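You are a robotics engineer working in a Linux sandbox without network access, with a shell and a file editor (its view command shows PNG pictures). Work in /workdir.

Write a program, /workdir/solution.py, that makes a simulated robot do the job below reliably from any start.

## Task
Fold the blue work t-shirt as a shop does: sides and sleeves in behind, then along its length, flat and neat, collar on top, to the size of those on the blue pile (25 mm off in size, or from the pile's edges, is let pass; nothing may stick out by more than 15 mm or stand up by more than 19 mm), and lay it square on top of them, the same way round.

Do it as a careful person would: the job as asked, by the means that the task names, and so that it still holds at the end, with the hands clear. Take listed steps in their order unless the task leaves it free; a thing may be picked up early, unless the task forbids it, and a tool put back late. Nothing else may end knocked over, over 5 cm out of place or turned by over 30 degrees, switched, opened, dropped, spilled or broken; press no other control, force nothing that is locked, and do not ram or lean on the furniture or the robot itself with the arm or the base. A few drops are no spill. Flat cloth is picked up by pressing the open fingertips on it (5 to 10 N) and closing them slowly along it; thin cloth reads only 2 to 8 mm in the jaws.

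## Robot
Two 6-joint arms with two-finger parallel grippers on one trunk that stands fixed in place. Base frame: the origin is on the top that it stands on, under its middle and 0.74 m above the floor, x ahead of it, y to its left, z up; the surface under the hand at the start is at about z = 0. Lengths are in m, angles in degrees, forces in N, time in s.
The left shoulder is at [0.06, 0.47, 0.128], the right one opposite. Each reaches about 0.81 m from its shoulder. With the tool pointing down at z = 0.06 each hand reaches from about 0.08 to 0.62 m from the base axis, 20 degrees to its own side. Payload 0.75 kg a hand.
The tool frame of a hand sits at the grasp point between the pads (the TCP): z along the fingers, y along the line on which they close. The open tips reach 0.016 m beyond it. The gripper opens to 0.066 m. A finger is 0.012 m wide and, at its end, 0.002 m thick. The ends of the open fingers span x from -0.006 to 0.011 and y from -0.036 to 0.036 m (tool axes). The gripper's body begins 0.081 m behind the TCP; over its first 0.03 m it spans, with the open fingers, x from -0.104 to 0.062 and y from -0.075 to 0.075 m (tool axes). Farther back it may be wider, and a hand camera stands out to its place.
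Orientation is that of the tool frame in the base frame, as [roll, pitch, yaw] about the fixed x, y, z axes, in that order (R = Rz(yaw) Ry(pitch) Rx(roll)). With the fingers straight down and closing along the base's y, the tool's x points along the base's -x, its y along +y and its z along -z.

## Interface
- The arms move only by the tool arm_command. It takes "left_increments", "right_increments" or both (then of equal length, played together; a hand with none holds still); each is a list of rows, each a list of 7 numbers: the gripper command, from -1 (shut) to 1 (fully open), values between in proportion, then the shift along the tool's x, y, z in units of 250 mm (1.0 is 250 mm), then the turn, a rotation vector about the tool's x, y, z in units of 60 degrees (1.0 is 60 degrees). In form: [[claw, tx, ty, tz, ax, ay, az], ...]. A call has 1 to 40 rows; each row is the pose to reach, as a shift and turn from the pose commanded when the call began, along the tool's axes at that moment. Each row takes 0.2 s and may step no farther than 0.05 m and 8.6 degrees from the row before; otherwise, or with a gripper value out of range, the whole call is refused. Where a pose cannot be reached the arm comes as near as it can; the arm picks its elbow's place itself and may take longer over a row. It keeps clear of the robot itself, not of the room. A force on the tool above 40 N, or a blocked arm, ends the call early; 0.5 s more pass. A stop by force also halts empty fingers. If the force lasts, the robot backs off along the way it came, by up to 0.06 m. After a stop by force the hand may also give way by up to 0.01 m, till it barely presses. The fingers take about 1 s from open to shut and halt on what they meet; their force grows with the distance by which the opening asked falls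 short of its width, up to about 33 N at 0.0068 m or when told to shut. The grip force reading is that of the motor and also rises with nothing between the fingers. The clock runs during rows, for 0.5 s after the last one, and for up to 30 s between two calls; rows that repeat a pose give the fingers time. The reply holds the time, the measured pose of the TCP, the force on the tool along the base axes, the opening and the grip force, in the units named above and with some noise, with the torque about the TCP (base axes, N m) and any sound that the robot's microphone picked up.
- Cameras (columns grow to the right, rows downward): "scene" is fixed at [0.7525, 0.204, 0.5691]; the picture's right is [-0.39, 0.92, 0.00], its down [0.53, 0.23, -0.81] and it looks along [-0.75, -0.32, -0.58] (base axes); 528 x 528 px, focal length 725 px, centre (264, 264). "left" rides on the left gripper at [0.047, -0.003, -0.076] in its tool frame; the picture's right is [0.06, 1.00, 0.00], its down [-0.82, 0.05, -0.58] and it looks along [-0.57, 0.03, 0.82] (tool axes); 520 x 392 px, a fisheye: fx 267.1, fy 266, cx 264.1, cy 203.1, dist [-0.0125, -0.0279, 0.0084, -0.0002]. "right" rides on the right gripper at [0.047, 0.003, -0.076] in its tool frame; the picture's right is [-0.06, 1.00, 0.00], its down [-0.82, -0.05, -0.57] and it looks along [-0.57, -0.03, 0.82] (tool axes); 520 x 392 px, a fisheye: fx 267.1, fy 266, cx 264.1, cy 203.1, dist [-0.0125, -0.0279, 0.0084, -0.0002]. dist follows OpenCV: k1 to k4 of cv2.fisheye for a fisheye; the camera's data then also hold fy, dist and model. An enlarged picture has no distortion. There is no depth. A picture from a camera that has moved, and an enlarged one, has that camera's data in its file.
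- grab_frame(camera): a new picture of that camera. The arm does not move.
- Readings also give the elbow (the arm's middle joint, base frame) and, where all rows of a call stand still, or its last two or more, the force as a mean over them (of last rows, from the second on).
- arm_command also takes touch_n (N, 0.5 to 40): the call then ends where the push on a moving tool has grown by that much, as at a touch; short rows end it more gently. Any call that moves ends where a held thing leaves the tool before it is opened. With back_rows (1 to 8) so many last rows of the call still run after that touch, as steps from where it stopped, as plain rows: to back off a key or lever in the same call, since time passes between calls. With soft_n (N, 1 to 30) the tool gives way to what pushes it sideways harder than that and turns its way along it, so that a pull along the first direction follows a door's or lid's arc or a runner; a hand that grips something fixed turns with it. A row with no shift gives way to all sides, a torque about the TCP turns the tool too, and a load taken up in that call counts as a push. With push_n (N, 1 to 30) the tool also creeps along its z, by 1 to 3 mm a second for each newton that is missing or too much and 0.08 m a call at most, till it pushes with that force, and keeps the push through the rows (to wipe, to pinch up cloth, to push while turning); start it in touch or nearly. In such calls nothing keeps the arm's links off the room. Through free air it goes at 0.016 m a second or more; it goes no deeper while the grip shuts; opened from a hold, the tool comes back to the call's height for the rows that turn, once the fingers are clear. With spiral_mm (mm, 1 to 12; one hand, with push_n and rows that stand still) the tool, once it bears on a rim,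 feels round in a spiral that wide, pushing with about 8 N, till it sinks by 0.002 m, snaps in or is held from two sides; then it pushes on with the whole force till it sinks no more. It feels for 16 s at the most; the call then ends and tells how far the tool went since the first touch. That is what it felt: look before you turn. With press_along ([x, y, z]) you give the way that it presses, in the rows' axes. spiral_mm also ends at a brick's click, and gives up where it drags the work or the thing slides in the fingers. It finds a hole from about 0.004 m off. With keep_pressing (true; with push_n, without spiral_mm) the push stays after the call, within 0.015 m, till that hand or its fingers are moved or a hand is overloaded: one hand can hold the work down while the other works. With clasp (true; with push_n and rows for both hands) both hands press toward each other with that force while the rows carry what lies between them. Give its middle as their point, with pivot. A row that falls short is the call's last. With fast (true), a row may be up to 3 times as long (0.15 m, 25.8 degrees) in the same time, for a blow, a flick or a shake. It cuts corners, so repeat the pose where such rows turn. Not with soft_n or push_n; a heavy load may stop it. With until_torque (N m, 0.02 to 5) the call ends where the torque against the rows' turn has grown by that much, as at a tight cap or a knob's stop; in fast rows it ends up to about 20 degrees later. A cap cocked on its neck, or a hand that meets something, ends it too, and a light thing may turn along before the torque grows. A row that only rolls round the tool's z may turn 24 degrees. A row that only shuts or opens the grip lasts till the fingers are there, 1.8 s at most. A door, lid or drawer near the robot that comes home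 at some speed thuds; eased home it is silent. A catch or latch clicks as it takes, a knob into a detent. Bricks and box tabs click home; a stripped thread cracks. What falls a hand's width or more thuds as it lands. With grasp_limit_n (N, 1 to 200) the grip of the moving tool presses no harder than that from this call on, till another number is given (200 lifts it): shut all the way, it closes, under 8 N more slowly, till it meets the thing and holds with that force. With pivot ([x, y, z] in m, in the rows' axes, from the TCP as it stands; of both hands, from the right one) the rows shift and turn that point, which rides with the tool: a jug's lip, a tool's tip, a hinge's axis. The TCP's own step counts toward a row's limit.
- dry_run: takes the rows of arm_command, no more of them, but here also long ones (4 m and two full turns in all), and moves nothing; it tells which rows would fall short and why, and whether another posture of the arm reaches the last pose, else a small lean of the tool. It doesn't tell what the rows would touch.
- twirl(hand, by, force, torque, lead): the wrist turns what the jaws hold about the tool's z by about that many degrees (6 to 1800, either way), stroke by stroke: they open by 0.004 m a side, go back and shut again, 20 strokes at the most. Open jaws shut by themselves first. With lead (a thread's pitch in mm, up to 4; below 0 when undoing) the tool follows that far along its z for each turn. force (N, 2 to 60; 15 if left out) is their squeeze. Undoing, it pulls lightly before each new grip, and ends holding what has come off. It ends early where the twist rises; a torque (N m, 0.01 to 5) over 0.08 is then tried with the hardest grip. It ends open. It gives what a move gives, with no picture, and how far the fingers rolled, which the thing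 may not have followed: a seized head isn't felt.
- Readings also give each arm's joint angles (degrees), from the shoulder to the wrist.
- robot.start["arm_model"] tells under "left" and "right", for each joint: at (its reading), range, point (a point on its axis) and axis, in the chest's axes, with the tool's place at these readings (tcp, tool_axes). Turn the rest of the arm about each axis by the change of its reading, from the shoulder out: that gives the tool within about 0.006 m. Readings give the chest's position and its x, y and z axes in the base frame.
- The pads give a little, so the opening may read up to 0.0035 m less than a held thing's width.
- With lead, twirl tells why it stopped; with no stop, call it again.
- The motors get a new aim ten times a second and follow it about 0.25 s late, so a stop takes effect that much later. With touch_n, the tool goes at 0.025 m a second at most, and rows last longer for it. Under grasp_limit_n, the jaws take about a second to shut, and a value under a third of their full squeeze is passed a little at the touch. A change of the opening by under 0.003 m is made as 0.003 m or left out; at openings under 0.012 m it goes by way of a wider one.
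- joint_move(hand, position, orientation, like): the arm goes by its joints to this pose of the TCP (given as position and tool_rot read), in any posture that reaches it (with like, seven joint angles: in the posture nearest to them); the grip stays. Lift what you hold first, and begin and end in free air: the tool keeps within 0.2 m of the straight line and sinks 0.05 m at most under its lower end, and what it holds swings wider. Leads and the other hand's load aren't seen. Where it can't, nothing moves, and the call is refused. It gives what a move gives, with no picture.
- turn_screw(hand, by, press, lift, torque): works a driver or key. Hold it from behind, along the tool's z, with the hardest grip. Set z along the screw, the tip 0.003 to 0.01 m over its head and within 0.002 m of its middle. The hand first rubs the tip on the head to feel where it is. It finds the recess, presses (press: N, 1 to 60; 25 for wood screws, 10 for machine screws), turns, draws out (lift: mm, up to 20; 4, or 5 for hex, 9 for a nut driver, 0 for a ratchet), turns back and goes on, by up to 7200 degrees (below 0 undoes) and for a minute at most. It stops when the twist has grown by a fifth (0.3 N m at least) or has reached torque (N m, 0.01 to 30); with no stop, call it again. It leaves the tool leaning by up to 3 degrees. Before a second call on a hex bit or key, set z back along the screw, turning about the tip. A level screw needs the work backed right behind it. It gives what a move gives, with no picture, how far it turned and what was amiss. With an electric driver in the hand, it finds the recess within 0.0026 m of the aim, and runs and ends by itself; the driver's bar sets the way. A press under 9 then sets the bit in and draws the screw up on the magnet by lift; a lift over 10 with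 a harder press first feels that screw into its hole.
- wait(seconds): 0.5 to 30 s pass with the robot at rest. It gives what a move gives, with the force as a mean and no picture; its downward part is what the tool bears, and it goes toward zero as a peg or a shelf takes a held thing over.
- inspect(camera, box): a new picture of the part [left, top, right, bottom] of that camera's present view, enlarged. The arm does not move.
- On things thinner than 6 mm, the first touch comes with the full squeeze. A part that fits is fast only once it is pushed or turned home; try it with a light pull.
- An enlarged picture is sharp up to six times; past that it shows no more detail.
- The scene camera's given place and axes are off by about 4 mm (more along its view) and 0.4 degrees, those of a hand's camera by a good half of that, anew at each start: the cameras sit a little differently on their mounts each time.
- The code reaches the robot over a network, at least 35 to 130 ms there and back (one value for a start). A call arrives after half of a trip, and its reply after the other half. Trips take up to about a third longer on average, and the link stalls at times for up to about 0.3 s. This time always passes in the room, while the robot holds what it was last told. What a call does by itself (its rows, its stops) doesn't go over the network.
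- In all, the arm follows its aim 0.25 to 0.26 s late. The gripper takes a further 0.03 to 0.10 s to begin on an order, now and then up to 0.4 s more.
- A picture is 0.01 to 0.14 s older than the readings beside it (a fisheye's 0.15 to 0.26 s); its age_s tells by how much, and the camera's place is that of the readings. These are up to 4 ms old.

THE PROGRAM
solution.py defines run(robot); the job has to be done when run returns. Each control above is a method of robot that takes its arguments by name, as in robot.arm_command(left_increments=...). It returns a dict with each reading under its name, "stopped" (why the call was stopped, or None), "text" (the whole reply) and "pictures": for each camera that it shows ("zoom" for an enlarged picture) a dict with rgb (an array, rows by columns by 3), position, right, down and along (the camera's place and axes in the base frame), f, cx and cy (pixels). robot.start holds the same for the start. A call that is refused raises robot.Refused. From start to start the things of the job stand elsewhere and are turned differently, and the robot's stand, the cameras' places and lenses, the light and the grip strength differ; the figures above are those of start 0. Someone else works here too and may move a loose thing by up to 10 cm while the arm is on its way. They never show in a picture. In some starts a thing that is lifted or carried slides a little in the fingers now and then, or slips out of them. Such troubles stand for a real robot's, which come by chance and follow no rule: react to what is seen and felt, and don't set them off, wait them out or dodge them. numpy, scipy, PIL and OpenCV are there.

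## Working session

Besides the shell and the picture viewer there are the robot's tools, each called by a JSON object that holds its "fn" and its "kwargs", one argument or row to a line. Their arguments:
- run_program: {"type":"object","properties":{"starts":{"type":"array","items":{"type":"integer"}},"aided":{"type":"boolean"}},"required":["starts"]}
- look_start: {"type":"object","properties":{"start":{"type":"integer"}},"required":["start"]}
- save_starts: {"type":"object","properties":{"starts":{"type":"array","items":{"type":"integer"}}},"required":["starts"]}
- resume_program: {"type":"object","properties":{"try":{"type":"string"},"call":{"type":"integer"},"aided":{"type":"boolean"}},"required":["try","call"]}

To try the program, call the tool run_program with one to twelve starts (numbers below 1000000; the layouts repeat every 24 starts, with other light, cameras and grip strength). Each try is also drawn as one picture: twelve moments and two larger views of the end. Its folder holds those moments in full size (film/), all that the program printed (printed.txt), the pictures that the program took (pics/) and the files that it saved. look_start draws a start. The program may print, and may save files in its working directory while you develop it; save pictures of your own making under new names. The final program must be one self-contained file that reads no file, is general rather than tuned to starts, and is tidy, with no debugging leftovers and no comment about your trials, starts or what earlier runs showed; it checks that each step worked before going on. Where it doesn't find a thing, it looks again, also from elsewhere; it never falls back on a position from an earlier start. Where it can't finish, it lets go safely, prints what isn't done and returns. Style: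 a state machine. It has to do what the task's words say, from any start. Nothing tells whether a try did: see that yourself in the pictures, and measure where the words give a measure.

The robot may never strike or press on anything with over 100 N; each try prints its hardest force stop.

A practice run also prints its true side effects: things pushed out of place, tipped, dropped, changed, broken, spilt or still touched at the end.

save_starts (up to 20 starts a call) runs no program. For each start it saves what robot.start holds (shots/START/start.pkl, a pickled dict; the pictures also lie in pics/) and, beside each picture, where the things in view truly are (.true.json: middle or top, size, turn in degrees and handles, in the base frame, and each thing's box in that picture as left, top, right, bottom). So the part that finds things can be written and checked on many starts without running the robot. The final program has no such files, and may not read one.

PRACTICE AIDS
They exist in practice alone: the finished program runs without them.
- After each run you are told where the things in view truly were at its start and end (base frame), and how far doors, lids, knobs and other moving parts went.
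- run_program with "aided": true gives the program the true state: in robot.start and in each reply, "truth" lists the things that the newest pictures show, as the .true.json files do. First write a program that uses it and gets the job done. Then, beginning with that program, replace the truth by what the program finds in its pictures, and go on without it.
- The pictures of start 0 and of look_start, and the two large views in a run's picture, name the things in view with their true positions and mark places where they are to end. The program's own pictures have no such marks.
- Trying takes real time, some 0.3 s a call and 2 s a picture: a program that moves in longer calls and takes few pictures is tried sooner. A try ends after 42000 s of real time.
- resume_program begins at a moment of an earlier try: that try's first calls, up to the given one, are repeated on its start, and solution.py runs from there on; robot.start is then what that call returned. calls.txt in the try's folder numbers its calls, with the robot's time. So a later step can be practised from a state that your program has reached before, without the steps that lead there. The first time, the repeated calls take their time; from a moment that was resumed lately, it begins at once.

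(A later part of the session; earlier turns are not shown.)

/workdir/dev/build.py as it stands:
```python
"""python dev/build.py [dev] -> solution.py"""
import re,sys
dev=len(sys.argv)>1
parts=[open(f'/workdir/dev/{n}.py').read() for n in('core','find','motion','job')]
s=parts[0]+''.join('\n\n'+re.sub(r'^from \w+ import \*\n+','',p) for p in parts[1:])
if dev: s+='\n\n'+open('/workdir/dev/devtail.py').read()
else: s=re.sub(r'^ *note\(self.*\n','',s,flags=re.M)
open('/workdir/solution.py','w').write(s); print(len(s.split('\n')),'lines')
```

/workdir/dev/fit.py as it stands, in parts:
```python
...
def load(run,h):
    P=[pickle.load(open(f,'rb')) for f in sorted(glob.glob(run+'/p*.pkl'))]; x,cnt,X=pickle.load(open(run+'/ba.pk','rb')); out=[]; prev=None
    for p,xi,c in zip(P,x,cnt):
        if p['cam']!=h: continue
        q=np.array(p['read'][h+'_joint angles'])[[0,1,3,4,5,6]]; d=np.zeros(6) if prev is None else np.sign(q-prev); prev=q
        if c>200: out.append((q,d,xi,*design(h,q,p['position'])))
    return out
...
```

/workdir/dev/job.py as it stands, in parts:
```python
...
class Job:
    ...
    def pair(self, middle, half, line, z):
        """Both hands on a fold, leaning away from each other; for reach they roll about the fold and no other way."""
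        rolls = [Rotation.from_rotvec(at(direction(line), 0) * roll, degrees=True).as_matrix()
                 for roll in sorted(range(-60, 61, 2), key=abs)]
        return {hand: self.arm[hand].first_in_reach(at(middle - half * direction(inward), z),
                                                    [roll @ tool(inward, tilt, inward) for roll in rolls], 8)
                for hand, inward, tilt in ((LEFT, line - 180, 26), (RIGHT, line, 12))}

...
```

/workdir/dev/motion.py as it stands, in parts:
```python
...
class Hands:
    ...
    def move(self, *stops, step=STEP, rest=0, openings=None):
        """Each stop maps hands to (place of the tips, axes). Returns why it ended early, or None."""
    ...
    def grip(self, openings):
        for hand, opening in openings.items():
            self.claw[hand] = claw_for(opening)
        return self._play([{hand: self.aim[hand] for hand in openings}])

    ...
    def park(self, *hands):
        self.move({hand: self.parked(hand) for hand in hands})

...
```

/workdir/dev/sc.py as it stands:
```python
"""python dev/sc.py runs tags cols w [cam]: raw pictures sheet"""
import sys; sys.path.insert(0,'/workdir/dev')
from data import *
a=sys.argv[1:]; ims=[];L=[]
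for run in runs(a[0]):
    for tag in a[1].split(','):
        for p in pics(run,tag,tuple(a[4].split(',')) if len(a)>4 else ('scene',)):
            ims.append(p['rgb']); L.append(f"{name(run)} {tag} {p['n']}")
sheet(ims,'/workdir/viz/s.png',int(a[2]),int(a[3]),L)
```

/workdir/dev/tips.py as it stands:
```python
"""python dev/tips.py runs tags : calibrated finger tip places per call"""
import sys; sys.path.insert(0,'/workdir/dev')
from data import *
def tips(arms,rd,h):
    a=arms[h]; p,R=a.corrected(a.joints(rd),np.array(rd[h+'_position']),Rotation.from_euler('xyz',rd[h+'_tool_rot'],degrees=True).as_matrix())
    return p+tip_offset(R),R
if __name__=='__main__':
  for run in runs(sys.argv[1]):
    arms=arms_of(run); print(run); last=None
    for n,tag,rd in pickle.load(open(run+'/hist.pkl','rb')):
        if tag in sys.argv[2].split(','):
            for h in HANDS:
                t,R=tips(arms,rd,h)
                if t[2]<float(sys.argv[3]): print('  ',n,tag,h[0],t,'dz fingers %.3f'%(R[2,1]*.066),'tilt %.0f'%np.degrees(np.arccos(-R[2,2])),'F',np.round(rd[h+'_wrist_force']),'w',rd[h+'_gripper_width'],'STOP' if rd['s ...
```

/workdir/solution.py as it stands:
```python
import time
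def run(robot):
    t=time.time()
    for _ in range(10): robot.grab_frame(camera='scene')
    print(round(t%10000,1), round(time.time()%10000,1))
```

```bash
cd /workdir && cat dev/rec.py dev/data.py dev/ed.py; python dev/sc.py 027_start579 foldandlay,ridge,regrip,hang3,down,laid 4 400; python - <<'E'
import json
t=json.load(open('/workdir/shots/218/pics/000_scene.true.json')) if False else None
import glob
f=glob.glob('/workdir/shots/218/**/*.true.json',recursive=True)
print(f); print(open([x for x in f if 'scene' in x][0]).read()[:3000])
E
```

```text
"""dev-only recorder around the robot: logs calls, saves pictures with truth"""
import pickle,time,numpy as np,os
np.set_printoptions(precision=3,suppress=True,linewidth=200)
def log(*a):
    with open('log.txt','a') as f: print(*a,file=f)
def START(): return int(os.getcwd().split('start')[-1].split('_')[0])
class Rec:
    def __init__(s,robot):
        s._r=robot; s.start=robot.start; s.Refused=robot.Refused; s.n=0; s.k=0; s.t0=time.time(); s.last=robot.start; s.truth={}; s.tag=''; s.hist=[]; s.hands=None
        s._note(robot.start)
    def _note(s,r):
        for t in r.get('truth') or []:
            s.truth['shirt' if 'neck' in t else ('top' if t['centre'][2]>.02 else 'low') if 'folded' in t['name'] else t['name']]=t
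    def __getattr__(s,name):
        def call(**k):
            r=getattr(s._r,name)(**k); s.n+=1; s._note(r)
            if 'left_position' in r: s.last=r
            rd={k_:v for k_,v in s.last.items() if k_ not in('pictures','truth','arm_model')}
            if name=='arm_command':
                s.hist.append((s.n,s.tag,rd)); pickle.dump(s.hist,open('hist.pkl','wb'))
                log(f"[{s.n} t={r['time_s']} real={time.time()-s.t0:.0f}] {s.tag}",*[f"{h[0].upper()}{np.array(r[h+'_position'])} F{np.round(r[h+'_wrist_force']).astype(int)} w{r[h+'_gripper_width']:.4f}" for h in('left','right') if h+'_increments' in k],r['stopped'] or '')
                extra=[l for l in r['text'].split('\n') if 'reach' in l or not l.startswith(('time_s','left','right','chest')) and l.strip()]
                if extra: log('     text:',' | '.join(extra)[:300])
            if name in('grab_frame','inspect'):
                p=dict(next(iter(r['pictures'].values()))); p.update(cam=k['camera'],read=rd,truth=r.get('truth'),n=s.n)
                if s.hands is not None: p['cal']={h:(a.offsets,a.mount) for h,a in s.hands.arm.items()}
                s.k+=1; pickle.dump(p,open(f"p{s.k:03d}_{s.tag}_{k['camera']}.pkl",'wb'))
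            return r
        return call
    def scene(s,tag=None):
        if tag: s.tag=tag
        s.grab_frame(camera='scene'); t=s.truth.get('shirt')
        if t: log('   truth',s.tag,'own',t['own_corners'],'N',t['neck'],'open',t['lies_open'],'top',t['top_z'],'corners',t['corners'])
import sys,glob,pickle,time,os; sys.path.insert(0,'/workdir/dev')
from find import *
import cam
from sheet import sheet
np.set_printoptions(precision=3,suppress=True,linewidth=200)
ST=pickle.load(open('/workdir/shots/218/start.pkl','rb'))
def runs(keys): return [r for k in keys.split(',') for r in sorted(glob.glob(f'/workdir/runs/{k}'+('*' if '_' not in k else '')),key=lambda r:int(r.split('start')[-1].split('_')[0]))]
def name(run): return run.split('start')[-1]
def pics(run,tags=None,cams=HANDS):
    fs=[f for f in sorted(glob.glob(run+'/p*.pkl')) if f[:-4].split('_')[-1] in cams and (tags is None or os.path.basename(f).split('_')[1] in tags.split(','))]
    return [pickle.load(open(f,'rb')) for f in fs]
def arms_of(run):
    arms={h:Arm(h,ST) for h in HANDS}
    cal=pickle.load(open(run+'/cal.pk','rb')) if os.path.exists(run+'/cal.pk') else pickle.load(open(sorted(glob.glob(run+'/p*.pkl'))[-1],'rb'))['cal']
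    for h,(o,m) in cal.items(): arms[h].offsets,arms[h].mount=o,m
    return arms
def views(run,tags=None):
    arms=arms_of(run); P=pics(run,tags); T={}
    for p in P:
        for t in p.get('truth') or []: T['shirt' if 'neck' in t else ('top' if t['centre'][2]>.02 else 'low') if 'folded' in t['name'] else t['name']]=t
    return [View(arms[p['cam']],p,p['read']) for p in P],T
def fuse(V,G,z):
    s=0;w=1e-9
    for v in V:
        a,m=v.from_above(G,z); p=v.pose()[0]; d=np.sqrt(((G.xy-p[:2])**2).sum(-1)+(p[2]-z)**2); k=(m*((p[2]-z)/d**3)**2)[...,None]
        s=s+a*k; w=w+k
    return (s/w).astype(np.uint8)
def sub(path,a,b):
    s=open(path).read(); assert s.count(a)==1,(path,a,s.count(a)); open(path,'w').write(s.replace(a,b))
def between(path,a,b,new):
    s=open(path).read(); assert s.count(a)==1,(path,a,s.count(a)); i=s.index(a); j=s.index(b,i) if b else len(s); open(path,'w').write(s[:i]+new+s[j:])
C='/workdir/dev/core.py'; F='/workdir/dev/find.py'; M='/workdir/dev/motion.py'; J='/workdir/dev/job.py'
['/workdir/shots/218/pics/000_scene.true.json', '/workdir/shots/218/pics/000_right.true.json', '/workdir/shots/218/pics/000_left.true.json']
{"time_s": 0.0, "things": [{"name": "blue work t-shirt", "centre": [0.35, -0.206, 0.021], "corners": [[0.525, -0.424, 0.001], [0.51, 0.032, 0.012], [0.322, -0.038, 0.001], [0.297, -0.388, 0.025]], "top_z": 0.081, "own_corners": [[0.51, 0.032, 0.012], [0.488, -0.131, 0.002], [0.335, -0.394, 0.008], [0.347, -0.131, 0.035]], "lies_open": 0.23, "neck": [0.371, -0.405, 0.002], "box": [127, 300, 331, 436]}, {"name": "folded blue work t-shirt", "centre": [0.347, 0.246, 0.029], "size": [0.286, 0.372, 0.02], "yaw": 102.0, "tilt": 0, "foot_top_z": [0.02, 0.039], "box": [309, 249, 460, 365]}, {"name": "folded blue work t-shirt", "centre":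 [0.334, 0.234, 0.009], "size": [0.286, 0.372, 0.02], "yaw": 100.0, "tilt": 0, "foot_top_z": [-0.004, 0.022], "box": [307, 271, 454, 368]}]}
```

View /workdir/viz/s.png

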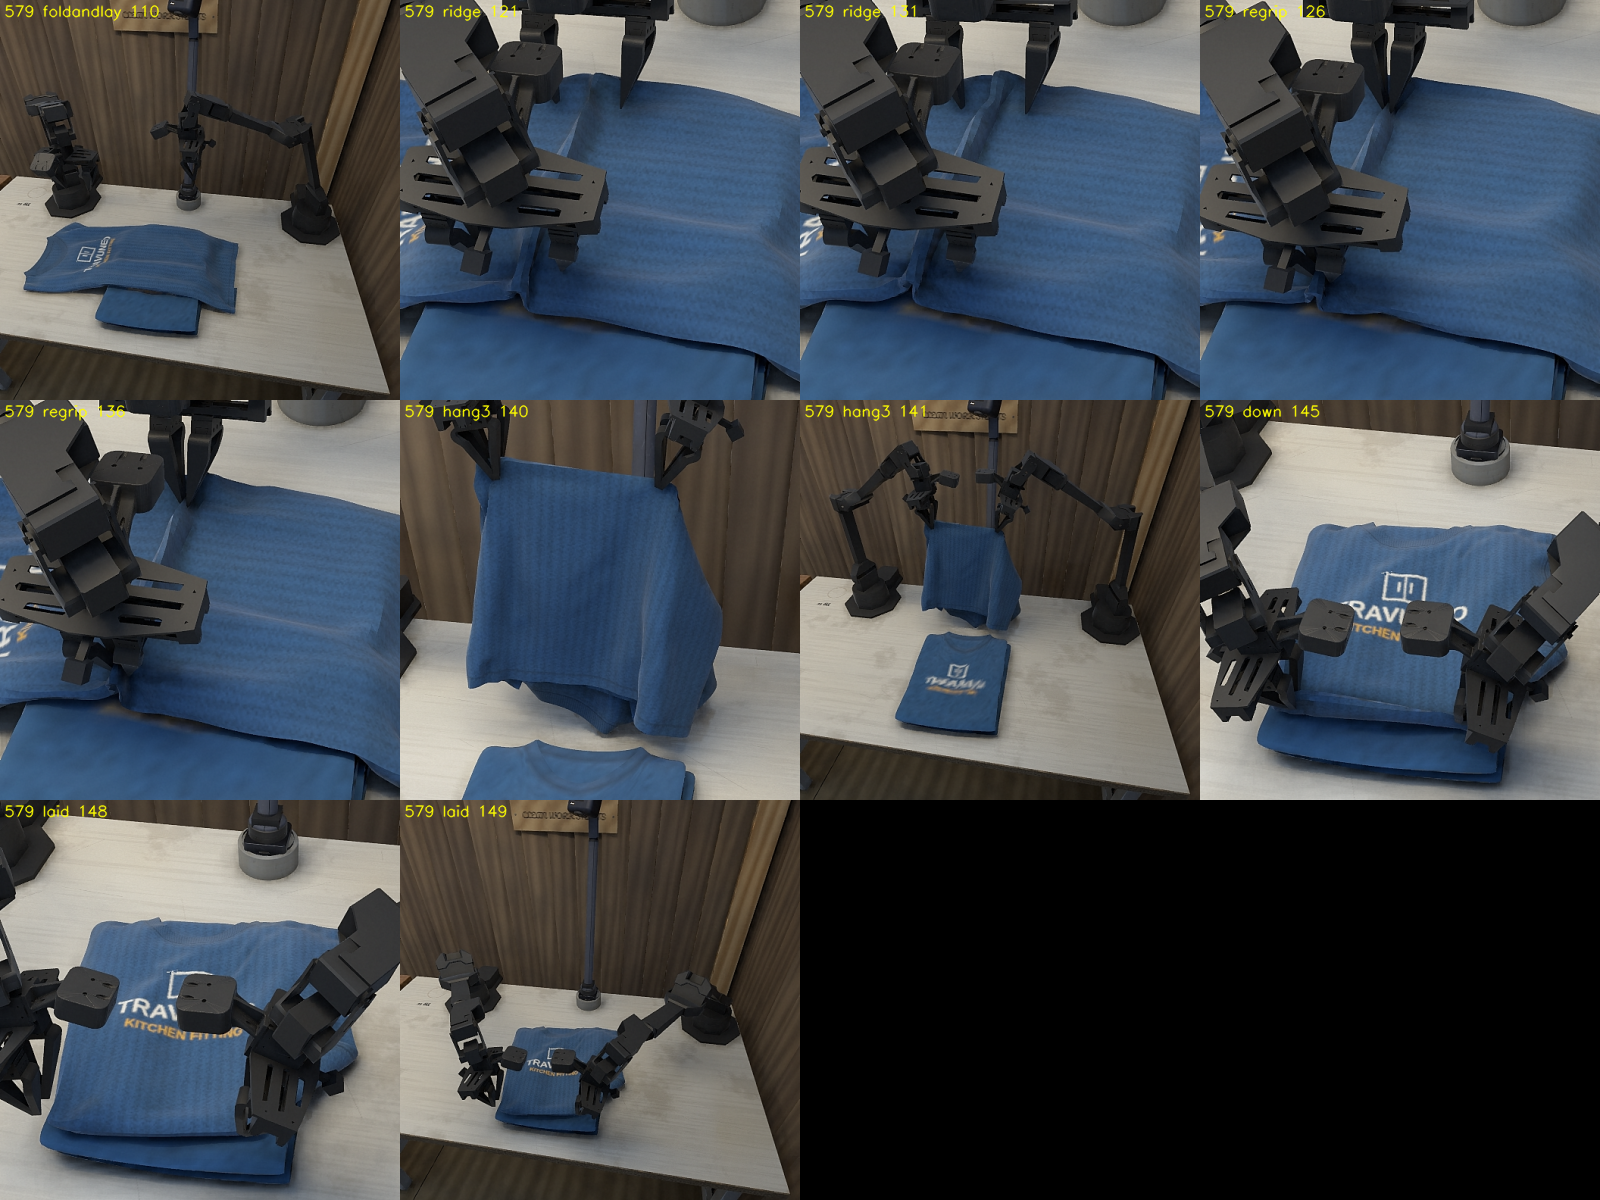

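```bash
cd /workdir && python dev/res.py 026,027 2>&1 | cut -c1-260; cat dev/pstat.py; python dev/pstat.py 026 | head -70
```

```text
== 481 0.075 20 
   pinch L6.9R4.6 R4.6 R6.3 L6.3R4.4 L6.5R4.4 | strip 0.276 | laid top 0.087
   strip own (388,235) (198,212) (339,-252) (288,-303) (346,-404) quad (486,-383) (484,236) (194,213) (269,-426)
   sides -127|144 -125|140 -126|140 -135|136 len -205|185 N(-187,30) own (-76,-17)(-64,87)(-77,69)(-108,-12) quad (165,-115)(163,144)(-174,117)(-186,-87) top 0.088
== 482 0.055 0 
   pinch L6.5R4.3 R4.3 R4.6 L8.9R6.1 L7.6R5.3 L8.1R5.3 | strip 0.258 0.26 | laid top 0.08
   strip own (431,237) (262,234) (384,-250) (329,-298) (290,-409) quad (458,-388) (480,237) (215,246) (212,-424)
   sides -126|155 -136|157 -137|158 -124|153 len -200|207 N(-194,66) own (-61,-129)(-59,77)(-55,9)(-66,-19) quad (184,-93)(195,154)(-191,146)(-169,-123) top 0.076
== 483 0.055 20 
   pinch L4.0R4.4 L7.5R7.9 L6.6R6.6 L7.0R7.0 | strip 0.272 | laid top 0.085
   strip own (419,224) (260,213) (340,-282) (295,-302) (342,-417) quad (471,-401) (463,234) (206,220) (245,-429)
   sides -136|155 -139|160 -130|155 -128|143 len -192|182 N(-182,14) own (-52,-48)(-86,93)(-90,19)(-93,-10) quad (169,-117)(163,140)(-182,125)(-155,-134) top 0.084
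== 484 0.055 0 
   pinch L3.5R4.4 L4.8R5.5 L4.8 L8.3R8.8 L7.2R6.9 L7.3R6.8 | strip 0.27 0.278 | laid top 0.083
   strip own (395,233) (299,220) (351,-282) (313,-308) (340,-416) quad (484,-390) (482,227) (223,234) (215,-404)
   sides -157|162 -150|163 -141|152 -127|136 len -201|192 N(-193,17) own (-54,-90)(-62,93)(-121,26)(-103,-14) quad (182,-116)(179,129)(-203,133)(-164,-158) top 0.078
== 487 0.075 35 Not done: the pile could not be pushed back to its place
   pinch L2.3R0.0 L2.1R4.1 L3.2R3.5 L4.6R6.2 L6.4R6.7 L5.1R5.1 L5.3R5.3 | strip 0.266 0.265 0.276 | laid top 0.09
   strip own (425,225) (298,201) (359,-304) (297,-311) (335,-421) quad (469,-396) (481,218) (205,208) (201,-409)
   sides -122|147 -124|143 -124|137 -122|139 len -204|190 N(-195,5) own (-74,-68)(-53,40)(-102,30)(-85,-22) quad (164,-113)(154,125)(-191,126)(-176,-120) top 0.089
== 489 0.055 20 
   pinch L6.6R6.0 L6.2R4.2 L6.4R4.2 | strip 0.268 | laid top 0.09
   strip own (393,231) (274,211) (355,-300) (337,-317) (340,-417) quad (466,-404) (478,220) (209,222) (226,-423)
   sides -135|150 -131|154 -128|152 -123|148 len -200|181 N(-169,9) own (-57,-32)(-68,59)(-94,17)(-82,-17) quad (165,-109)(170,139)(-198,121)(-156,-122) top 0.089
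== 490 0.055 35 Not done: the step 'fold_and_lay' did not work
   pinch L6.6R4.3 R3.1 R3.1 L6.6R1.6 R1.6 R1.6 L6.2R0.0 L6.2R0.0 | strip 0.271 0.284 0.29 0.283 | laid top
   strip own (421,249) (262,153) (231,-359) (222,-246) (458,-396) quad (455,-408) (471,235) (218,195) (176,-386)
   
== 491 0.055 35 Not done: the step 'fold_and_lay' did not work
   pinch L3.5R4.3 L4.3R4.7 L4.7R5.5 L4.3R6.2 L4.3 L4.7 L3.9R3.9 L3.9R4.3 L3.9R3.9 L4.3R2.0 L4.7R0.0 | strip 0.268 0.275 0.273 0.272 | laid top
   strip own (382,261) (254,177) (268,-353) (244,-252) (486,-392) quad (481,-399) (475,234) (211,193) (208,-370)
   
== 492 0.075 0 Not done: the pile was not found
   pinch L4.4R7.3 L4.7 L4.4 L7.0R6.2 L6.5R4.9 L6.5R4.9 | strip 0.278 0.284 | laid top 0.138
   strip own (436,241) (279,201) (339,-298) (320,-297) (337,-422) quad (467,-399) (484,233) (190,207) (226,-414)
   sides -139|162 -132|163 -129|158 -127|156 len -260|162 N(-167,28) own (-14,-62)(-198,70)(-109,-2)(-76,-39) quad (7,7)(-181,148)(-262,58)(-130,-142) top 0.138
== 506 0.075 0 
   pinch L3.6R5.0 L4.3R6.8 L4.3 L7.9R7.2 L6.8R6.8 L6.8R6.8 | strip 0.264 0.268 | laid top 0.085
   strip own (427,244) (323,208) (376,-298) (294,-294) (334,-419) quad (467,-391) (477,237) (215,228) (223,-425)
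   sides -128|152 -128|149 -127|149 -122|143 len -195|204 N(-170,31) own (-56,-89)(-50,23)(-124,-5)(-89,9) quad (181,-95)(177,131)(-193,150)(-159,-121) top 0.083
== 507 0.075 20 
   pinch L8.0R5.2 L3.2R4.0 L3.2R4.8 | strip 0.254 | laid top 0.095
   strip own (433,241) (350,207) (389,-295) (302,-289) (333,-422) quad (471,-393) (473,235) (216,221) (247,-440)
   sides -143|154 -134|139 -129|132 -123|128 len -196|184 N(-179,47) own (-107,-98)(-85,86)(-164,30)(-144,-29) quad (168,74)(-161,180)(-151,-135)(138,-89) top 0.095
== 515 0.075 35 
   pinch L4.7R5.0 L5.0R4.3 L6.8R7.9 L6.1R6.1 L6.5R6.5 | strip 0.264 | laid top 0.098
   strip own (423,246) (282,222) (385,-267) (342,-292) (352,-409) quad (481,-394) (490,239) (235,247) (217,-403)
   sides -137|133 -129|126 -126|125 -130|127 len -207|178 N(-176,-3) own (-65,-31)(-50,24)(-85,5)(-76,-19) quad (158,-116)(153,136)(-188,115)(-178,-85) top 0.099
== 528 0.05 0.066 0.04 0.05 0.006 0.42 0.3 
   pinch L4.2R4.5 L4.2R4.5 L4.2R5.0 L4.2R5.0 L4.2R5.3 L3.9R4.5 L4.2R5.3 | strip 0.272 | laid top 0.075
   strip own (404,213) (289,198) (365,-306) (292,-315) (351,-435) quad (481,-419) (481,214) (221,219) (220,-419)
   sides -168|152 -163|146 -145|140 -130|135 len -206|161 N(-194,-15) own (-148,-138)(-157,74)(-150,6)(-136,-8) quad (147,-127)(136,136)(-177,169)(-166,-169) top 0.076
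== 530 0.04 0.045 0.04 0.04 0.006 0.42 0.3 
   pinch L4.2R2.4 L3.9R2.4 L0.0R2.1 L0.0R2.1 L2.1R1.8 L1.8R1.8 L1.8R1.8 | strip 0.266 | laid top 0.084
   strip own (400,216) (274,204) (360,-307) (289,-308) (334,-434) quad (479,213) (204,213) (176,-408) (467,-421)
   sides -161|179 -164|159 -157|144 -123|124 len -226|167 N(-229,35) own (-158,-180)(-150,179)(-182,116)(-188,-83) quad (122,-118)(129,111)(-196,199)(-173,-199) top 0.079
== 531 0.025 0.045 0.04 0.04 0.006 0.4 0.32 Not done: the shirt slipped from a hand
   pinch L2.0R2.6 L2.0R2.6 L1.5R6.6 L0.0R6.5 L0.0R4.8 L0.0R4.3 L0.0 L0.0 L0.0 | strip 0.282 | laid top
   strip own (398,220) (323,189) (363,-315) (331,-314) (346,-437) quad (458,-427) (472,222) (221,212) (190,-419)
   
== 535 0.02 0.045 0.04 0.02 0.006 0.42 0.3 Not done: the shirt slipped from a hand
   pinch L4.8R3.2 L1.9R2.6 L1.9R0.0 L1.9R0.0 L0.0R0.0 L0.0R0.0 L0.0R0.0 L0.0R0.0 L0.0 | strip 0.282 | laid top
   strip own (393,198) (281,117) (338,-314) (300,-316) (344,-453) quad (474,201) (224,160) (186,-413) (426,-459)
   
== 539 0.04 0.066 0.04 0.04 0.003 0.42 0.3 
   pinch L4.2R3.8 L4.2R3.8 L3.4R4.0 L3.4R4.0 L3.2R3.4 L2.9R3.2 L2.9R3.2 | strip 0.266 | laid top 0.085
   strip own (413,222) (320,200) (383,-310) (305,-307) (357,-436) quad (493,-411) (487,214) (217,203) (247,-448)
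   sides -141|207 -142|187 -132|169 -131|139 len -214|166 N(-193,88) own (-163,-127)(-138,138)(-147,55)(-176,-49) quad (165,139)(-166,211)(-182,-133)(110,-124) top 0.082
== 541 0.035 0.035 0.1 0.035 0.006 0.42 0.3 
   pinch L2.0R0.0 L2.0R6.6 L2.0R2.7 L2.0R4.3 L2.0R3.9 L2.3R6.6 L2.3R6.2 L2.3R7.0 | strip 0.27 0.273 | laid top 0.08
   strip own (371,206) (262,203) (347,-294) (306,-334) (342,-435) quad (476,-422) (478,207) (206,204) (201,-425)
   sides -166|158 -170|155 -153|173 -138|133 len -214|172 N(-206,-57) own (-132,-141)(-119,79)(-163,67)(-142,-30) quad (171,-128)(131,125)(-172,165)(-146,-195) top 0.08
== 554 0.03 0.045 0.07 0.03 0.006 0.42 0.3 
   pinch L4.5R3.4 L3.9R3.4 L3.9R3.9 L3.9R3.9 L3.6R4.2 L3.6R3.9 L3.6R3.9 | strip 0.26 | laid top 0.076
   strip own (413,219) (298,179) (339,-312) (293,-301) (335,-432) quad (469,-413) (474,215) (203,198) (201,-407)
   sides -160|189 -156|171 -142|167 -130|147 len -208|172 N(-198,20) own (-126,-148)(-136,147)(-170,154)(-131,-12) quad (140,135)(-173,222)(-176,-149)(162,-128) top 0.073
== 555 0.025 0.066 0.07 0.05 0.006 0.42 0.3 
   pinch L0.0R6.3 L1.4R5.0 L0.0R4.9 L1.5R7.1 L1.5R6.6 L2.9R6.4 L2.9R6.3 L2.9R6.4 | strip 0.266 0.272 | laid top 0.076
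   strip own (407,224) (270,208) (360,-300) (287,-304) (348,-435) quad (480,-418) (479,218) (191,201) (215,-420)
   sides -161|162 -168|157 -153|160 -131|122 len -216|190 N(-190,-67) own (-100,-145)(-128,97)(-197,92)(-111,-19) quad (187,-119)(82,151)(-192,164)(-140,-190) top 0.076
== 563 0.05 0.045 0.07 0.05 0.009 0.4 0.32 
   pinch L2.1R6.4 L2.1R3.0 L2.1R4.4 L2.1R4.4 L2.1R5.1 L2.1R5.1 L2.3R5.1 | strip 0.272 | laid top 0.071
   strip own (370,218) (224,212) (356,-283) (320,-317) (365,-423) quad (485,-413) (486,221) (223,232) (210,-393)
   sides -173|150 -177|146 -165|142 -139|122 len -230|168 N(-194,-104) own (-140,-129)(-125,89)(-185,127)(-149,-33) quad (169,-119)(113,115)(-176,186)(-141,-231) top 0.071
== 578 0.03 0.066 0.04 0.03 0.009 0.4 0.32 
   pinch L4.4R6.0 L4.3R3.1 L4.3R2.6 L4.3R2.6 L4.3R2.9 L4.2R2.7 L4.3R2.7 | strip 0.28 | laid top 0.078
   strip own (415,218) (271,196) (353,-307) (303,-308) (337,-430) quad (468,-415) (475,216) (194,206) (180,-415)
   sides -162|174 -155|174 -146|159 -138|141 len -218|171 N(-209,33) own (-148,-140)(-122,148)(-165,40)(-143,-19) quad (149,143)(-185,189)(-180,-147)(132,-144) top 0.076
== 579 0.04 0.045 0.07 0.04 0.009 0.42 0.3 
   pinch L4.2R5.7 L3.9R5.5 L3.4R6.5 L3.4R6.0 L3.1R4.7 L2.9R4.4 L2.9R4.7 | strip 0.264 | laid top 0.074
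   strip own (398,217) (300,194) (368,-311) (306,-306) (348,-438) quad (488,-412) (475,214) (209,211) (186,-402)
   sides -163|175 -163|180 -146|174 -129|126 len -216|167 N(-195,-24) own (-135,-113)(-165,135)(-192,107)(-110,-8) quad (156,-122)(129,118)(-176,208)(-167,-177) top 0.072
== 587 0.02 0.045 0.07 0.04 0.006 0.42 0.3 
   pinch L2.2R2.0 L2.2R2.0 L0.0R3.2 L0.0R3.2 L2.0R3.9 L2.0R3.6 L2.0R3.2 | strip 0.266 | laid top 0.081
   strip own (397,220) (250,218) (357,-275) (316,-311) (352,-421) quad (483,-409) (488,220) (224,232) (210,-392)
   sides -182|147 -177|144 -164|133 -132|119 len -223|161 N(-214,-76) own (-144,-151)(-118,57)(-193,94)(-180,-70) quad (155,-107)(125,107)(-181,172)(-166,-224) top 0.08
import sys; sys.path.insert(0,'/workdir/dev')
from tips import *
rows=[]
for run in runs(sys.argv[1]):
    try: arms=arms_of(run)
    except Exception: continue
    H=[x for x in pickle.load(open(run+'/hist.pkl','rb')) if x[1]=='strip']
    for h in HANDS:
        k=[i for i,x in enumerate(H) if x[2][h+'_gripper_width']<.012]
        if not k or k[0]==0: continue
        a,b=H[k[0]-1][2],H[k[0]][2]; ta,Ra=tips(arms,a,h); tb,Rb=tips(arms,b,h)
        rows.append(((a[h+'_wrist_force'][2]+b[h+'_wrist_force'][2])/2,f"{run[-12:]} {h[0]} open {a[h+'_gripper_width']*1e3:.0f} Fz {a[h+'_wrist_force'][2]:.0f},{b[h+'_wrist_force'][2]:.0f} z {ta[2]*1e3:.0f},{tb[2]*1e3:.0f} dz {Ra[2,1]*66:.1f} dt {b['time_s']-a['time_s']:.1f} w {b[h+'_gripper_width']*1e3:.1f} gf {b[h+'_gripper_force']:.0f}"))
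for f,r in sorted(rows): print(r)
026_start487 l open 66 Fz 1,1 z 45,44 dz 1.7 dt 5.6 w 2.3 gf 7
026_start487 r open 66 Fz 3,-0 z 49,46 dz -0.7 dt 5.6 w 0.0 gf 15
026_start507 r open 66 Fz 4,1 z 47,45 dz -0.9 dt 5.6 w 5.2 gf 5
026_start515 r open 66 Fz 5,1 z 41,40 dz -0.3 dt 2.6 w 5.0 gf 17
026_start491 l open 66 Fz 11,6 z 42,42 dz 0.1 dt 2.7 w 3.5 gf 32
026_start506 l open 66 Fz 8,11 z 42,41 dz 0.2 dt 5.6 w 3.6 gf 13
026_start481 r open 66 Fz 15,5 z 42,42 dz -0.6 dt 2.8 w 4.6 gf 23
026_start483 l open 66 Fz 10,10 z 40,40 dz 0.3 dt 5.6 w 4.0 gf 13
026_start482 r open 66 Fz 15,5 z 41,41 dz 1.3 dt 2.6 w 4.3 gf 33
026_start491 r open 66 Fz 13,8 z 40,39 dz -0.2 dt 2.7 w 4.3 gf 32
026_start515 l open 66 Fz 13,10 z 43,43 dz -0.1 dt 2.6 w 4.7 gf 28
026_start506 r open 66 Fz 13,11 z 41,40 dz 0.2 dt 5.6 w 5.0 gf 8
026_start490 l open 66 Fz 13,12 z 44,43 dz 0.0 dt 5.6 w 6.6 gf 13
026_start482 l open 66 Fz 13,13 z 42,42 dz 0.4 dt 2.6 w 6.5 gf 20
026_start507 l open 66 Fz 15,10 z 43,43 dz 0.2 dt 5.6 w 8.0 gf 5
026_start481 l open 66 Fz 14,12 z 42,42 dz 0.0 dt 2.8 w 6.9 gf 20
026_start492 l open 66 Fz 17,11 z 43,43 dz -0.2 dt 5.6 w 4.4 gf 27
026_start489 r open 66 Fz 16,11 z 42,42 dz 0.0 dt 5.6 w 6.0 gf 15
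026_start484 r open 66 Fz 14,14 z 42,42 dz -0.5 dt 2.8 w 4.4 gf 26
026_start492 r open 65 Fz 17,11 z 42,42 dz 0.2 dt 5.6 w 7.3 gf 7
026_start484 l open 66 Fz 15,15 z 43,43 dz 0.3 dt 2.8 w 3.5 gf 26
026_start490 r open 66 Fz 17,13 z 41,40 dz -0.1 dt 5.6 w 4.3 gf 5
026_start483 r open 65 Fz 16,15 z 40,40 dz -0.2 dt 5.6 w 4.4 gf 32
026_start489 l open 66 Fz 16,15 z 45,45 dz -0.2 dt 5.6 w 6.6 gf 17
```

```bash
cd /workdir
python dev/build.py dev && cat >> solution.py <<'E'

def run(robot):
    robot=Rec(robot); job=Job(robot); H=job.hands; robot.hands=H
    m=np.array([.342,-.08]); P=lambda z,dy=0:job.pair(m+[0,dy],.09,180,z)
    def say(t): print(t,*[f"{h[0]} z {H.tip(h)[2]*1e3:.1f} lag {np.round(H.lag(h)*1e3,1)} Fz {H.reading[h+'_wrist_force'][2]:.0f} |" for h in HANDS])
    H.park(*HANDS); H.move(job.pair(m,.14,180,.22)); z=.16
    H.move(P(.22)); H.move(P(z),step=.02); say('fast down')
    for i in range(8): z-=.003; H.move(P(z)); say(f'-3 {z*1e3:.0f}')
    H.grip(dict.fromkeys(HANDS,0)); say('shut'); H.grip(dict.fromkeys(HANDS,OPEN)); say('open')
    for i in range(12): z+=.003; H.move(P(z)); say(f'+3 {z*1e3:.0f}')
    H.grip(dict.fromkeys(HANDS,0)); say('shut'); H.grip(dict.fromkeys(HANDS,OPEN)); say('open')
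    for st in(.002,.004,.008,.016):
        H.move(P(.21)); H.move(P(.165),step=st); say(f'step {st} 165'); H.move(P(.14),step=st); say(f'step {st} 140')
        H.grip(dict.fromkeys(HANDS,0)); say('shut'); H.grip(dict.fromkeys(HANDS,OPEN))
E
```

```text
1287 lines
```

{"fn": "run_program", "kwargs": {
  "starts": [579,530,587],
  "aided": true
}}

```text
start 579: the program ran to its end; ended at 70 s after 48 calls; force stops 0; side effects: none; picture: runs/030_start579/film.png
truly, at the start (base frame, m): blue work t-shirt middle [0.333, -0.264, 0.021], its own corners (two of the hem, then the upper outer ends) [[0.562, -0.092, 0.012], [0.488, -0.238, 0.002], [0.258, -0.437, 0.008], [0.354, -0.193, 0.035]], the middle of its top edge [0.288, -0.46, 0.002], 23% lying open; folded blue work t-shirt middle [0.358, 0.295, 0.029], turned 103.0 degrees; folded blue work t-shirt middle [0.345, 0.283, 0.009], turned 100.0 degrees
truly, at the end (base frame, m): blue work t-shirt middle [0.333, -0.264, 0.021], its own corners (two of the hem, then the upper outer ends) [[0.562, -0.092, 0.012], [0.488, -0.238, 0.002], [0.258, -0.437, 0.008], [0.354, -0.193, 0.035]], the middle of its top edge [0.288, -0.46, 0.002], 23% lying open; folded blue work t-shirt middle [0.358, 0.295, 0.029], turned 103.0 degrees; folded blue work t-shirt middle [0.345, 0.283, 0.009], turned 100.0 degrees
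3 |
shut l z 123.1 lag [  0.3   0.7 -12.9] Fz -1 | r z 122.8 lag [  1.7  -0.8 -13.1] Fz -1 |
open l z 123.1 lag [  0.3   0.7 -12.9] Fz 2 | r z 118.9 lag [  1.6  -1.9 -17. ] Fz 4 |
+3 139 l z 125.3 lag [  0.3   1.1 -13.7] Fz -4 | r z 123.5 lag [  1.9  -1.9 -15.4] Fz -5 |
+3 142 l z 129.0 lag [  0.    1.5 -13. ] Fz -4 | r z 129.5 lag [  2.1  -2.1 -12.4] Fz -4 |
+3 145 l z 126.3 lag [ -0.1  -0.5 -18.7] Fz 3 | r z 133.6 lag [  2.   -2.2 -11.3] Fz -4 |
+3 148 l z 126.6 lag [ -0.3   0.2 -21.4] Fz -4 | r z 129.1 lag [  0.1   0.2 -18.7] Fz 3 |
+3 151 l z 132.4 lag [ -0.3   0.2 -18.6] Fz -4 | r z 132.2 lag [ -0.2   0.1 -18.6] Fz -4 |
+3 154 l z 138.6 lag [ -0.6   0.2 -15.4] Fz -5 | r z 138.8 lag [ -0.1   0.1 -15.1] Fz -4 |
+3 157 l z 147.9 lag [-0.6  0.1 -9.1] Fz -4 | r z 149.7 lag [-0.1  0.1 -7.2] Fz -4 |
+3 160 l z 156.2 lag [-0.6  0.1 -3.8] Fz -5 | r z 140.7 lag [  0.6   0.9 -19.1] Fz 2 |
+3 163 l z 145.1 lag [ -1.1  -1.5 -17.8] Fz 3 | r z 144.1 lag [  0.1   0.8 -18.7] Fz -3 |
+3 166 l z 149.4 lag [ -1.1  -1.3 -16.5] Fz -4 | r z 150.1 lag [  0.    0.4 -15.7] Fz -4 |
+3 169 l z 152.8 lag [ -1.3  -0.8 -16.1] Fz -5 | r z 162.5 lag [-0.2  0.6 -6.4] Fz -4 |
+3 172 l z 159.2 lag [ -1.4  -0.5 -12.7] Fz -5 | r z 153.5 lag [  0.8   0.5 -18.3] Fz 4 |
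shut l z 159.0 lag [ -1.9  -0.6 -12.9] Fz -2 | r z 154.2 lag [ -0.3   0.8 -17.6] Fz 4 |
open l z 159.1 lag [ -1.9  -0.6 -12.8] Fz -2 | r z 154.2 lag [ -0.5   0.7 -17.6] Fz 5 |
step 0.002 165 l z 161.4 lag [ 0.5  0.6 -3.5] Fz 3 | r z 161.4 lag [ 1.2 -1.5 -3.5] Fz -4 |
step 0.002 140 l z 137.0 lag [ 0.1  0.9 -3. ] Fz 1 | r z 136.0 lag [ 1.  -1.7 -3.9] Fz -4 |
shut l z 137.1 lag [ 0.4  1.  -2.9] Fz 2 | r z 135.8 lag [ 1.3 -2.  -4.1] Fz -0 |
step 0.004 165 l z 162.0 lag [ 0.4  1.  -2.9] Fz 3 | r z 162.1 lag [ 1.3 -1.5 -2.8] Fz 3 |
step 0.004 140 l z 136.3 lag [-0.3 -0.  -3.7] Fz 2 | r z 135.4 lag [ 1.2 -1.8 -4.6] Fz 1 |
shut l z 137.1 lag [ 0.   0.4 -2.9] Fz -4 | r z 134.6 lag [ 1.6 -1.6 -5.3] Fz 3 |
step 0.008 165 l z 163.1 lag [ 0.3  0.5 -1.8] Fz -3 | r z 163.7 lag [ 1.5 -1.6 -1.2] Fz 1 |
step 0.008 140 l z 135.8 lag [ 0.4  1.  -4.2] Fz -4 | r z 137.2 lag [ 1.5 -3.  -2.8] Fz -4 |
shut l z 130.1 lag [-0.2  0.6 -9.9] Fz -2 | r z 135.9 lag [ 1.8 -3.1 -4. ] Fz -0 |
step 0.016 165 l z 161.5 lag [ 0.   0.9 -3.4] Fz 0 | r z 161.3 lag [ 1.2 -2.4 -3.6] Fz -1 |
step 0.016 140 l z 135.2 lag [-0.3  1.7 -4.8] Fz -4 | r z 135.8 lag [ 0.5 -1.4 -4.1] Fz -5 |
shut l z 128.7 lag [ -0.8   1.1 -11.3] Fz -1 | r z 132.7 lag [ 0.7 -1.9 -7.2] Fz -3 |

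start 530: the program ran to its end; ended at 66 s after 48 calls; force stops 0; side effects: none; picture: runs/030_start530/film.png
truly, at the start (base frame, m): blue work t-shirt middle [0.35, -0.206, 0.021], its own corners (two of the hem, then the upper outer ends) [[0.51, 0.032, 0.012], [0.488, -0.131, 0.002], [0.335, -0.394, 0.008], [0.347, -0.131, 0.035]], the middle of its top edge [0.371, -0.405, 0.002], 23% lying open; folded blue work t-shirt middle [0.347, 0.247, 0.029], turned 102.0 degrees; folded blue work t-shirt middle [0.334, 0.234, 0.009], turned 100.0 degrees
truly, at the end (base frame, m): blue work t-shirt middle [0.35, -0.206, 0.021], its own corners (two of the hem, then the upper outer ends) [[0.51, 0.032, 0.012], [0.488, -0.131, 0.002], [0.335, -0.394, 0.008], [0.347, -0.131, 0.035]], the middle of its top edge [0.371, -0.405, 0.002], 23% lying open; folded blue work t-shirt middle [0.347, 0.247, 0.029], turned 102.0 degrees; folded blue work t-shirt middle [0.334, 0.234, 0.009], turned 100.0 degrees
7.4] Fz 3 |
shut l z 121.1 lag [  1.3   0.2 -14.9] Fz 3 | r z 131.4 lag [-0.4 -0.4 -4.5] Fz -0 |
open l z 120.9 lag [  1.4  -0.  -15.1] Fz 3 | r z 131.0 lag [-0.5 -0.9 -4.9] Fz -6 |
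+3 139 l z 127.4 lag [  1.2  -0.2 -11.6] Fz -5 | r z 133.6 lag [-0.6 -0.6 -5.3] Fz -5 |
+3 142 l z 133.8 lag [ 0.7 -0.5 -8.2] Fz 0 | r z 137.2 lag [-0.4 -0.6 -4.7] Fz -4 |
+3 145 l z 128.0 lag [ -0.7  -1.2 -17. ] Fz 2 | r z 140.1 lag [-0.4 -0.8 -4.8] Fz -5 |
+3 148 l z 128.8 lag [ -0.4  -0.8 -19.2] Fz -3 | r z 130.6 lag [ -1.4   1.4 -17.2] Fz 4 |
+3 151 l z 134.4 lag [ -0.8  -1.  -16.6] Fz -4 | r z 133.5 lag [ -1.7   0.8 -17.3] Fz -4 |
+3 154 l z 135.1 lag [ -0.9  -0.4 -18.9] Fz -4 | r z 139.5 lag [ -1.3   1.2 -14.3] Fz -4 |
+3 157 l z 144.3 lag [ -0.7  -0.6 -12.7] Fz -3 | r z 145.0 lag [ -1.6   0.9 -11.9] Fz -5 |
+3 160 l z 150.9 lag [-1.  -1.1 -9.1] Fz -4 | r z 142.1 lag [ -0.7   1.5 -17.7] Fz 4 |
+3 163 l z 144.6 lag [ -0.7  -1.8 -18.3] Fz 3 | r z 142.4 lag [ -1.2   0.8 -20.4] Fz -5 |
+3 166 l z 148.2 lag [ -0.9  -1.4 -17.7] Fz -0 | r z 149.6 lag [ -1.1   1.  -16.2] Fz -5 |
+3 169 l z 148.7 lag [ -1.1  -1.3 -20.2] Fz -4 | r z 156.8 lag [ -1.    0.9 -12. ] Fz -5 |
+3 172 l z 159.7 lag [ -1.3  -1.7 -12.2] Fz -4 | r z 154.2 lag [  0.6   1.1 -17.6] Fz 5 |
shut l z 159.0 lag [ -1.2  -1.2 -12.9] Fz -4 | r z 157.0 lag [ -1.    0.8 -14.8] Fz -5 |
open l z 157.0 lag [ -1.2  -1.5 -14.9] Fz 1 | r z 157.0 lag [  0.    1.5 -14.8] Fz -1 |
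step 0.002 165 l z 162.5 lag [ 0.1  0.5 -2.4] Fz -5 | r z 162.4 lag [ 1.7 -1.2 -2.5] Fz 3 |
step 0.002 140 l z 137.2 lag [ 0.3  0.8 -2.8] Fz -4 | r z 134.8 lag [ 0.4 -2.  -5.1] Fz -5 |
shut l z 137.2 lag [ 0.4  1.5 -2.8] Fz -4 | r z 134.9 lag [ 0.3 -1.7 -5. ] Fz -5 |
step 0.004 165 l z 163.9 lag [ 1.   0.6 -1.1] Fz 3 | r z 160.0 lag [ 0.6 -1.7 -4.9] Fz -6 |
step 0.004 140 l z 137.0 lag [ 0.7  1.5 -3. ] Fz -3 | r z 136.0 lag [ 0.4 -1.7 -3.9] Fz -2 |
shut l z 134.1 lag [ 1.   0.9 -5.9] Fz 4 | r z 135.3 lag [ 0.5 -1.9 -4.6] Fz -4 |
step 0.008 165 l z 162.7 lag [ 1.9  1.4 -2.2] Fz -4 | r z 164.4 lag [ 0.6 -0.9 -0.5] Fz 3 |
step 0.008 140 l z 138.6 lag [ 1.5  0.6 -1.4] Fz -0 | r z 135.9 lag [ 1.1 -0.9 -4. ] Fz -5 |
shut l z 138.8 lag [ 1.5  0.6 -1.2] Fz -0 | r z 135.7 lag [ 0.9 -0.7 -4.2] Fz -5 |
step 0.016 165 l z 163.5 lag [-0.1  0.3 -1.5] Fz -3 | r z 161.9 lag [ 0.8 -0.3 -3. ] Fz -2 |
step 0.016 140 l z 136.9 lag [ 1.4  0.7 -3.1] Fz -3 | r z 137.0 lag [ 0.3 -0.4 -3. ] Fz 4 |
shut l z 136.6 lag [ 0.2  0.4 -3.4] Fz -4 | r z 131.8 lag [ 0.4 -0.3 -8.1] Fz 4 |

start 587: the program ran to its end; ended at 68 s after 48 calls; force stops 0; side effects: none; picture: runs/030_start587/film.png
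truly, at the start (base frame, m): blue work t-shirt middle [0.317, -0.177, 0.021], its own corners (two of the hem, then the upper outer ends) [[0.507, 0.038, 0.012], [0.463, -0.121, 0.002], [0.277, -0.361, 0.008], [0.324, -0.103, 0.035]], the middle of its top edge [0.311, -0.377, 0.002], 23% lying open; folded blue work t-shirt middle [0.368, 0.313, 0.029], turned 71.0 degrees; folded blue work t-shirt middle [0.354, 0.304, 0.009], turned 69.0 degrees
truly, at the end (base frame, m): blue work t-shirt middle [0.317, -0.177, 0.021], its own corners (two of the hem, then the upper outer ends) [[0.507, 0.038, 0.012], [0.463, -0.121, 0.002], [0.277, -0.361, 0.008], [0.324, -0.103, 0.035]], the middle of its top edge [0.311, -0.377, 0.002], 23% lying open; folded blue work t-shirt middle [0.368, 0.313, 0.029], turned 71.0 degrees; folded blue work t-shirt middle [0.354, 0.304, 0.009], turned 69.0 degrees
  -0.2 -5.6] Fz 3 |
shut l z 125.3 lag [ -0.7   0.7 -10.7] Fz 0 | r z 122.9 lag [ -0.1  -0.5 -13. ] Fz -4 |
open l z 131.2 lag [-1.1  1.2 -4.8] Fz 0 | r z 124.7 lag [ -0.6  -0.9 -11.2] Fz -2 |
+3 139 l z 135.3 lag [-0.8  0.5 -3.7] Fz -4 | r z 129.9 lag [-0.2 -0.6 -9. ] Fz -5 |
+3 142 l z 138.8 lag [-1.   0.9 -3.2] Fz -5 | r z 136.5 lag [ 0.  -0.7 -5.4] Fz -5 |
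+3 145 l z 128.9 lag [ -2.   -1.1 -16.1] Fz 3 | r z 141.1 lag [-0.4 -0.8 -3.8] Fz -5 |
+3 148 l z 128.8 lag [ -2.    0.  -19.2] Fz -5 | r z 131.1 lag [ -1.3   1.  -16.7] Fz 4 |
+3 151 l z 135.4 lag [ -1.7  -0.4 -15.6] Fz -5 | r z 133.2 lag [ -1.8   0.6 -17.6] Fz -4 |
+3 154 l z 145.1 lag [-1.9 -0.3 -8.9] Fz -6 | r z 142.7 lag [ -1.2   0.4 -11.2] Fz -4 |
+3 157 l z 146.4 lag [ -1.9   0.  -10.6] Fz -5 | r z 149.6 lag [-1.3  0.2 -7.3] Fz -5 |
+3 160 l z 154.7 lag [-2.1  0.  -5.3] Fz -5 | r z 142.5 lag [  0.4   0.9 -17.3] Fz 4 |
+3 163 l z 146.1 lag [ -1.7  -2.  -16.8] Fz 5 | r z 144.8 lag [ -0.3   0.1 -18. ] Fz -4 |
+3 166 l z 145.9 lag [ -1.8  -1.1 -20. ] Fz -6 | r z 153.1 lag [  0.    0.3 -12.7] Fz -5 |
+3 169 l z 152.7 lag [ -1.8  -0.8 -16.2] Fz -5 | r z 162.1 lag [-0.1  0.1 -6.8] Fz -5 |
+3 172 l z 158.6 lag [ -2.   -0.5 -13.3] Fz -5 | r z 154.7 lag [  1.2   1.5 -17.1] Fz 5 |
shut l z 160.0 lag [ -1.9  -0.5 -11.9] Fz 1 | r z 156.7 lag [  0.6   1.4 -15.1] Fz -5 |
open l z 160.0 lag [ -1.9  -0.5 -11.9] Fz 1 | r z 155.5 lag [  0.6   1.9 -16.3] Fz 4 |
step 0.002 165 l z 162.0 lag [-0.2  0.8 -2.9] Fz -4 | r z 163.9 lag [-1.  -0.7 -1. ] Fz 4 |
step 0.002 140 l z 137.4 lag [-0.2  0.5 -2.6] Fz 3 | r z 138.0 lag [-1.2 -1.1 -1.9] Fz -4 |
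shut l z 136.6 lag [-0.3  0.3 -3.4] Fz -6 | r z 136.7 lag [-0.4 -1.8 -3.2] Fz -5 |
step 0.004 165 l z 162.5 lag [-0.8  0.8 -2.4] Fz -5 | r z 162.8 lag [-0.1 -1.1 -2.1] Fz 3 |
step 0.004 140 l z 138.0 lag [-0.3  1.4 -2. ] Fz -3 | r z 140.5 lag [-0.1 -1.1  0.5] Fz 2 |
shut l z 136.2 lag [-0.4  0.6 -3.8] Fz -2 | r z 136.1 lag [ 0.  -1.8 -3.8] Fz -5 |
step 0.008 165 l z 165.2 lag [-1.2 -0.8  0.2] Fz -0 | r z 162.5 lag [ 0.8 -0.4 -2.4] Fz -4 |
step 0.008 140 l z 135.7 lag [-0.8  1.2 -4.3] Fz -4 | r z 137.9 lag [ 0.5 -0.3 -2.1] Fz -2 |
shut l z 135.7 lag [-1.9  0.6 -4.3] Fz -1 | r z 135.7 lag [ 0.3 -0.1 -4.2] Fz -0 |
step 0.016 165 l z 164.2 lag [-0.5 -1.  -0.8] Fz 4 | r z 162.5 lag [ 1.7  0.1 -2.4] Fz -1 |
step 0.016 140 l z 136.2 lag [-0.9  0.7 -3.8] Fz -4 | r z 138.3 lag [ 0.3  0.3 -1.7] Fz 3 |
shut l z 129.8 lag [ -0.7   0.2 -10.2] Fz -3 | r z 134.0 lag [ 0.6 -0.2 -5.9] Fz 2 |
```

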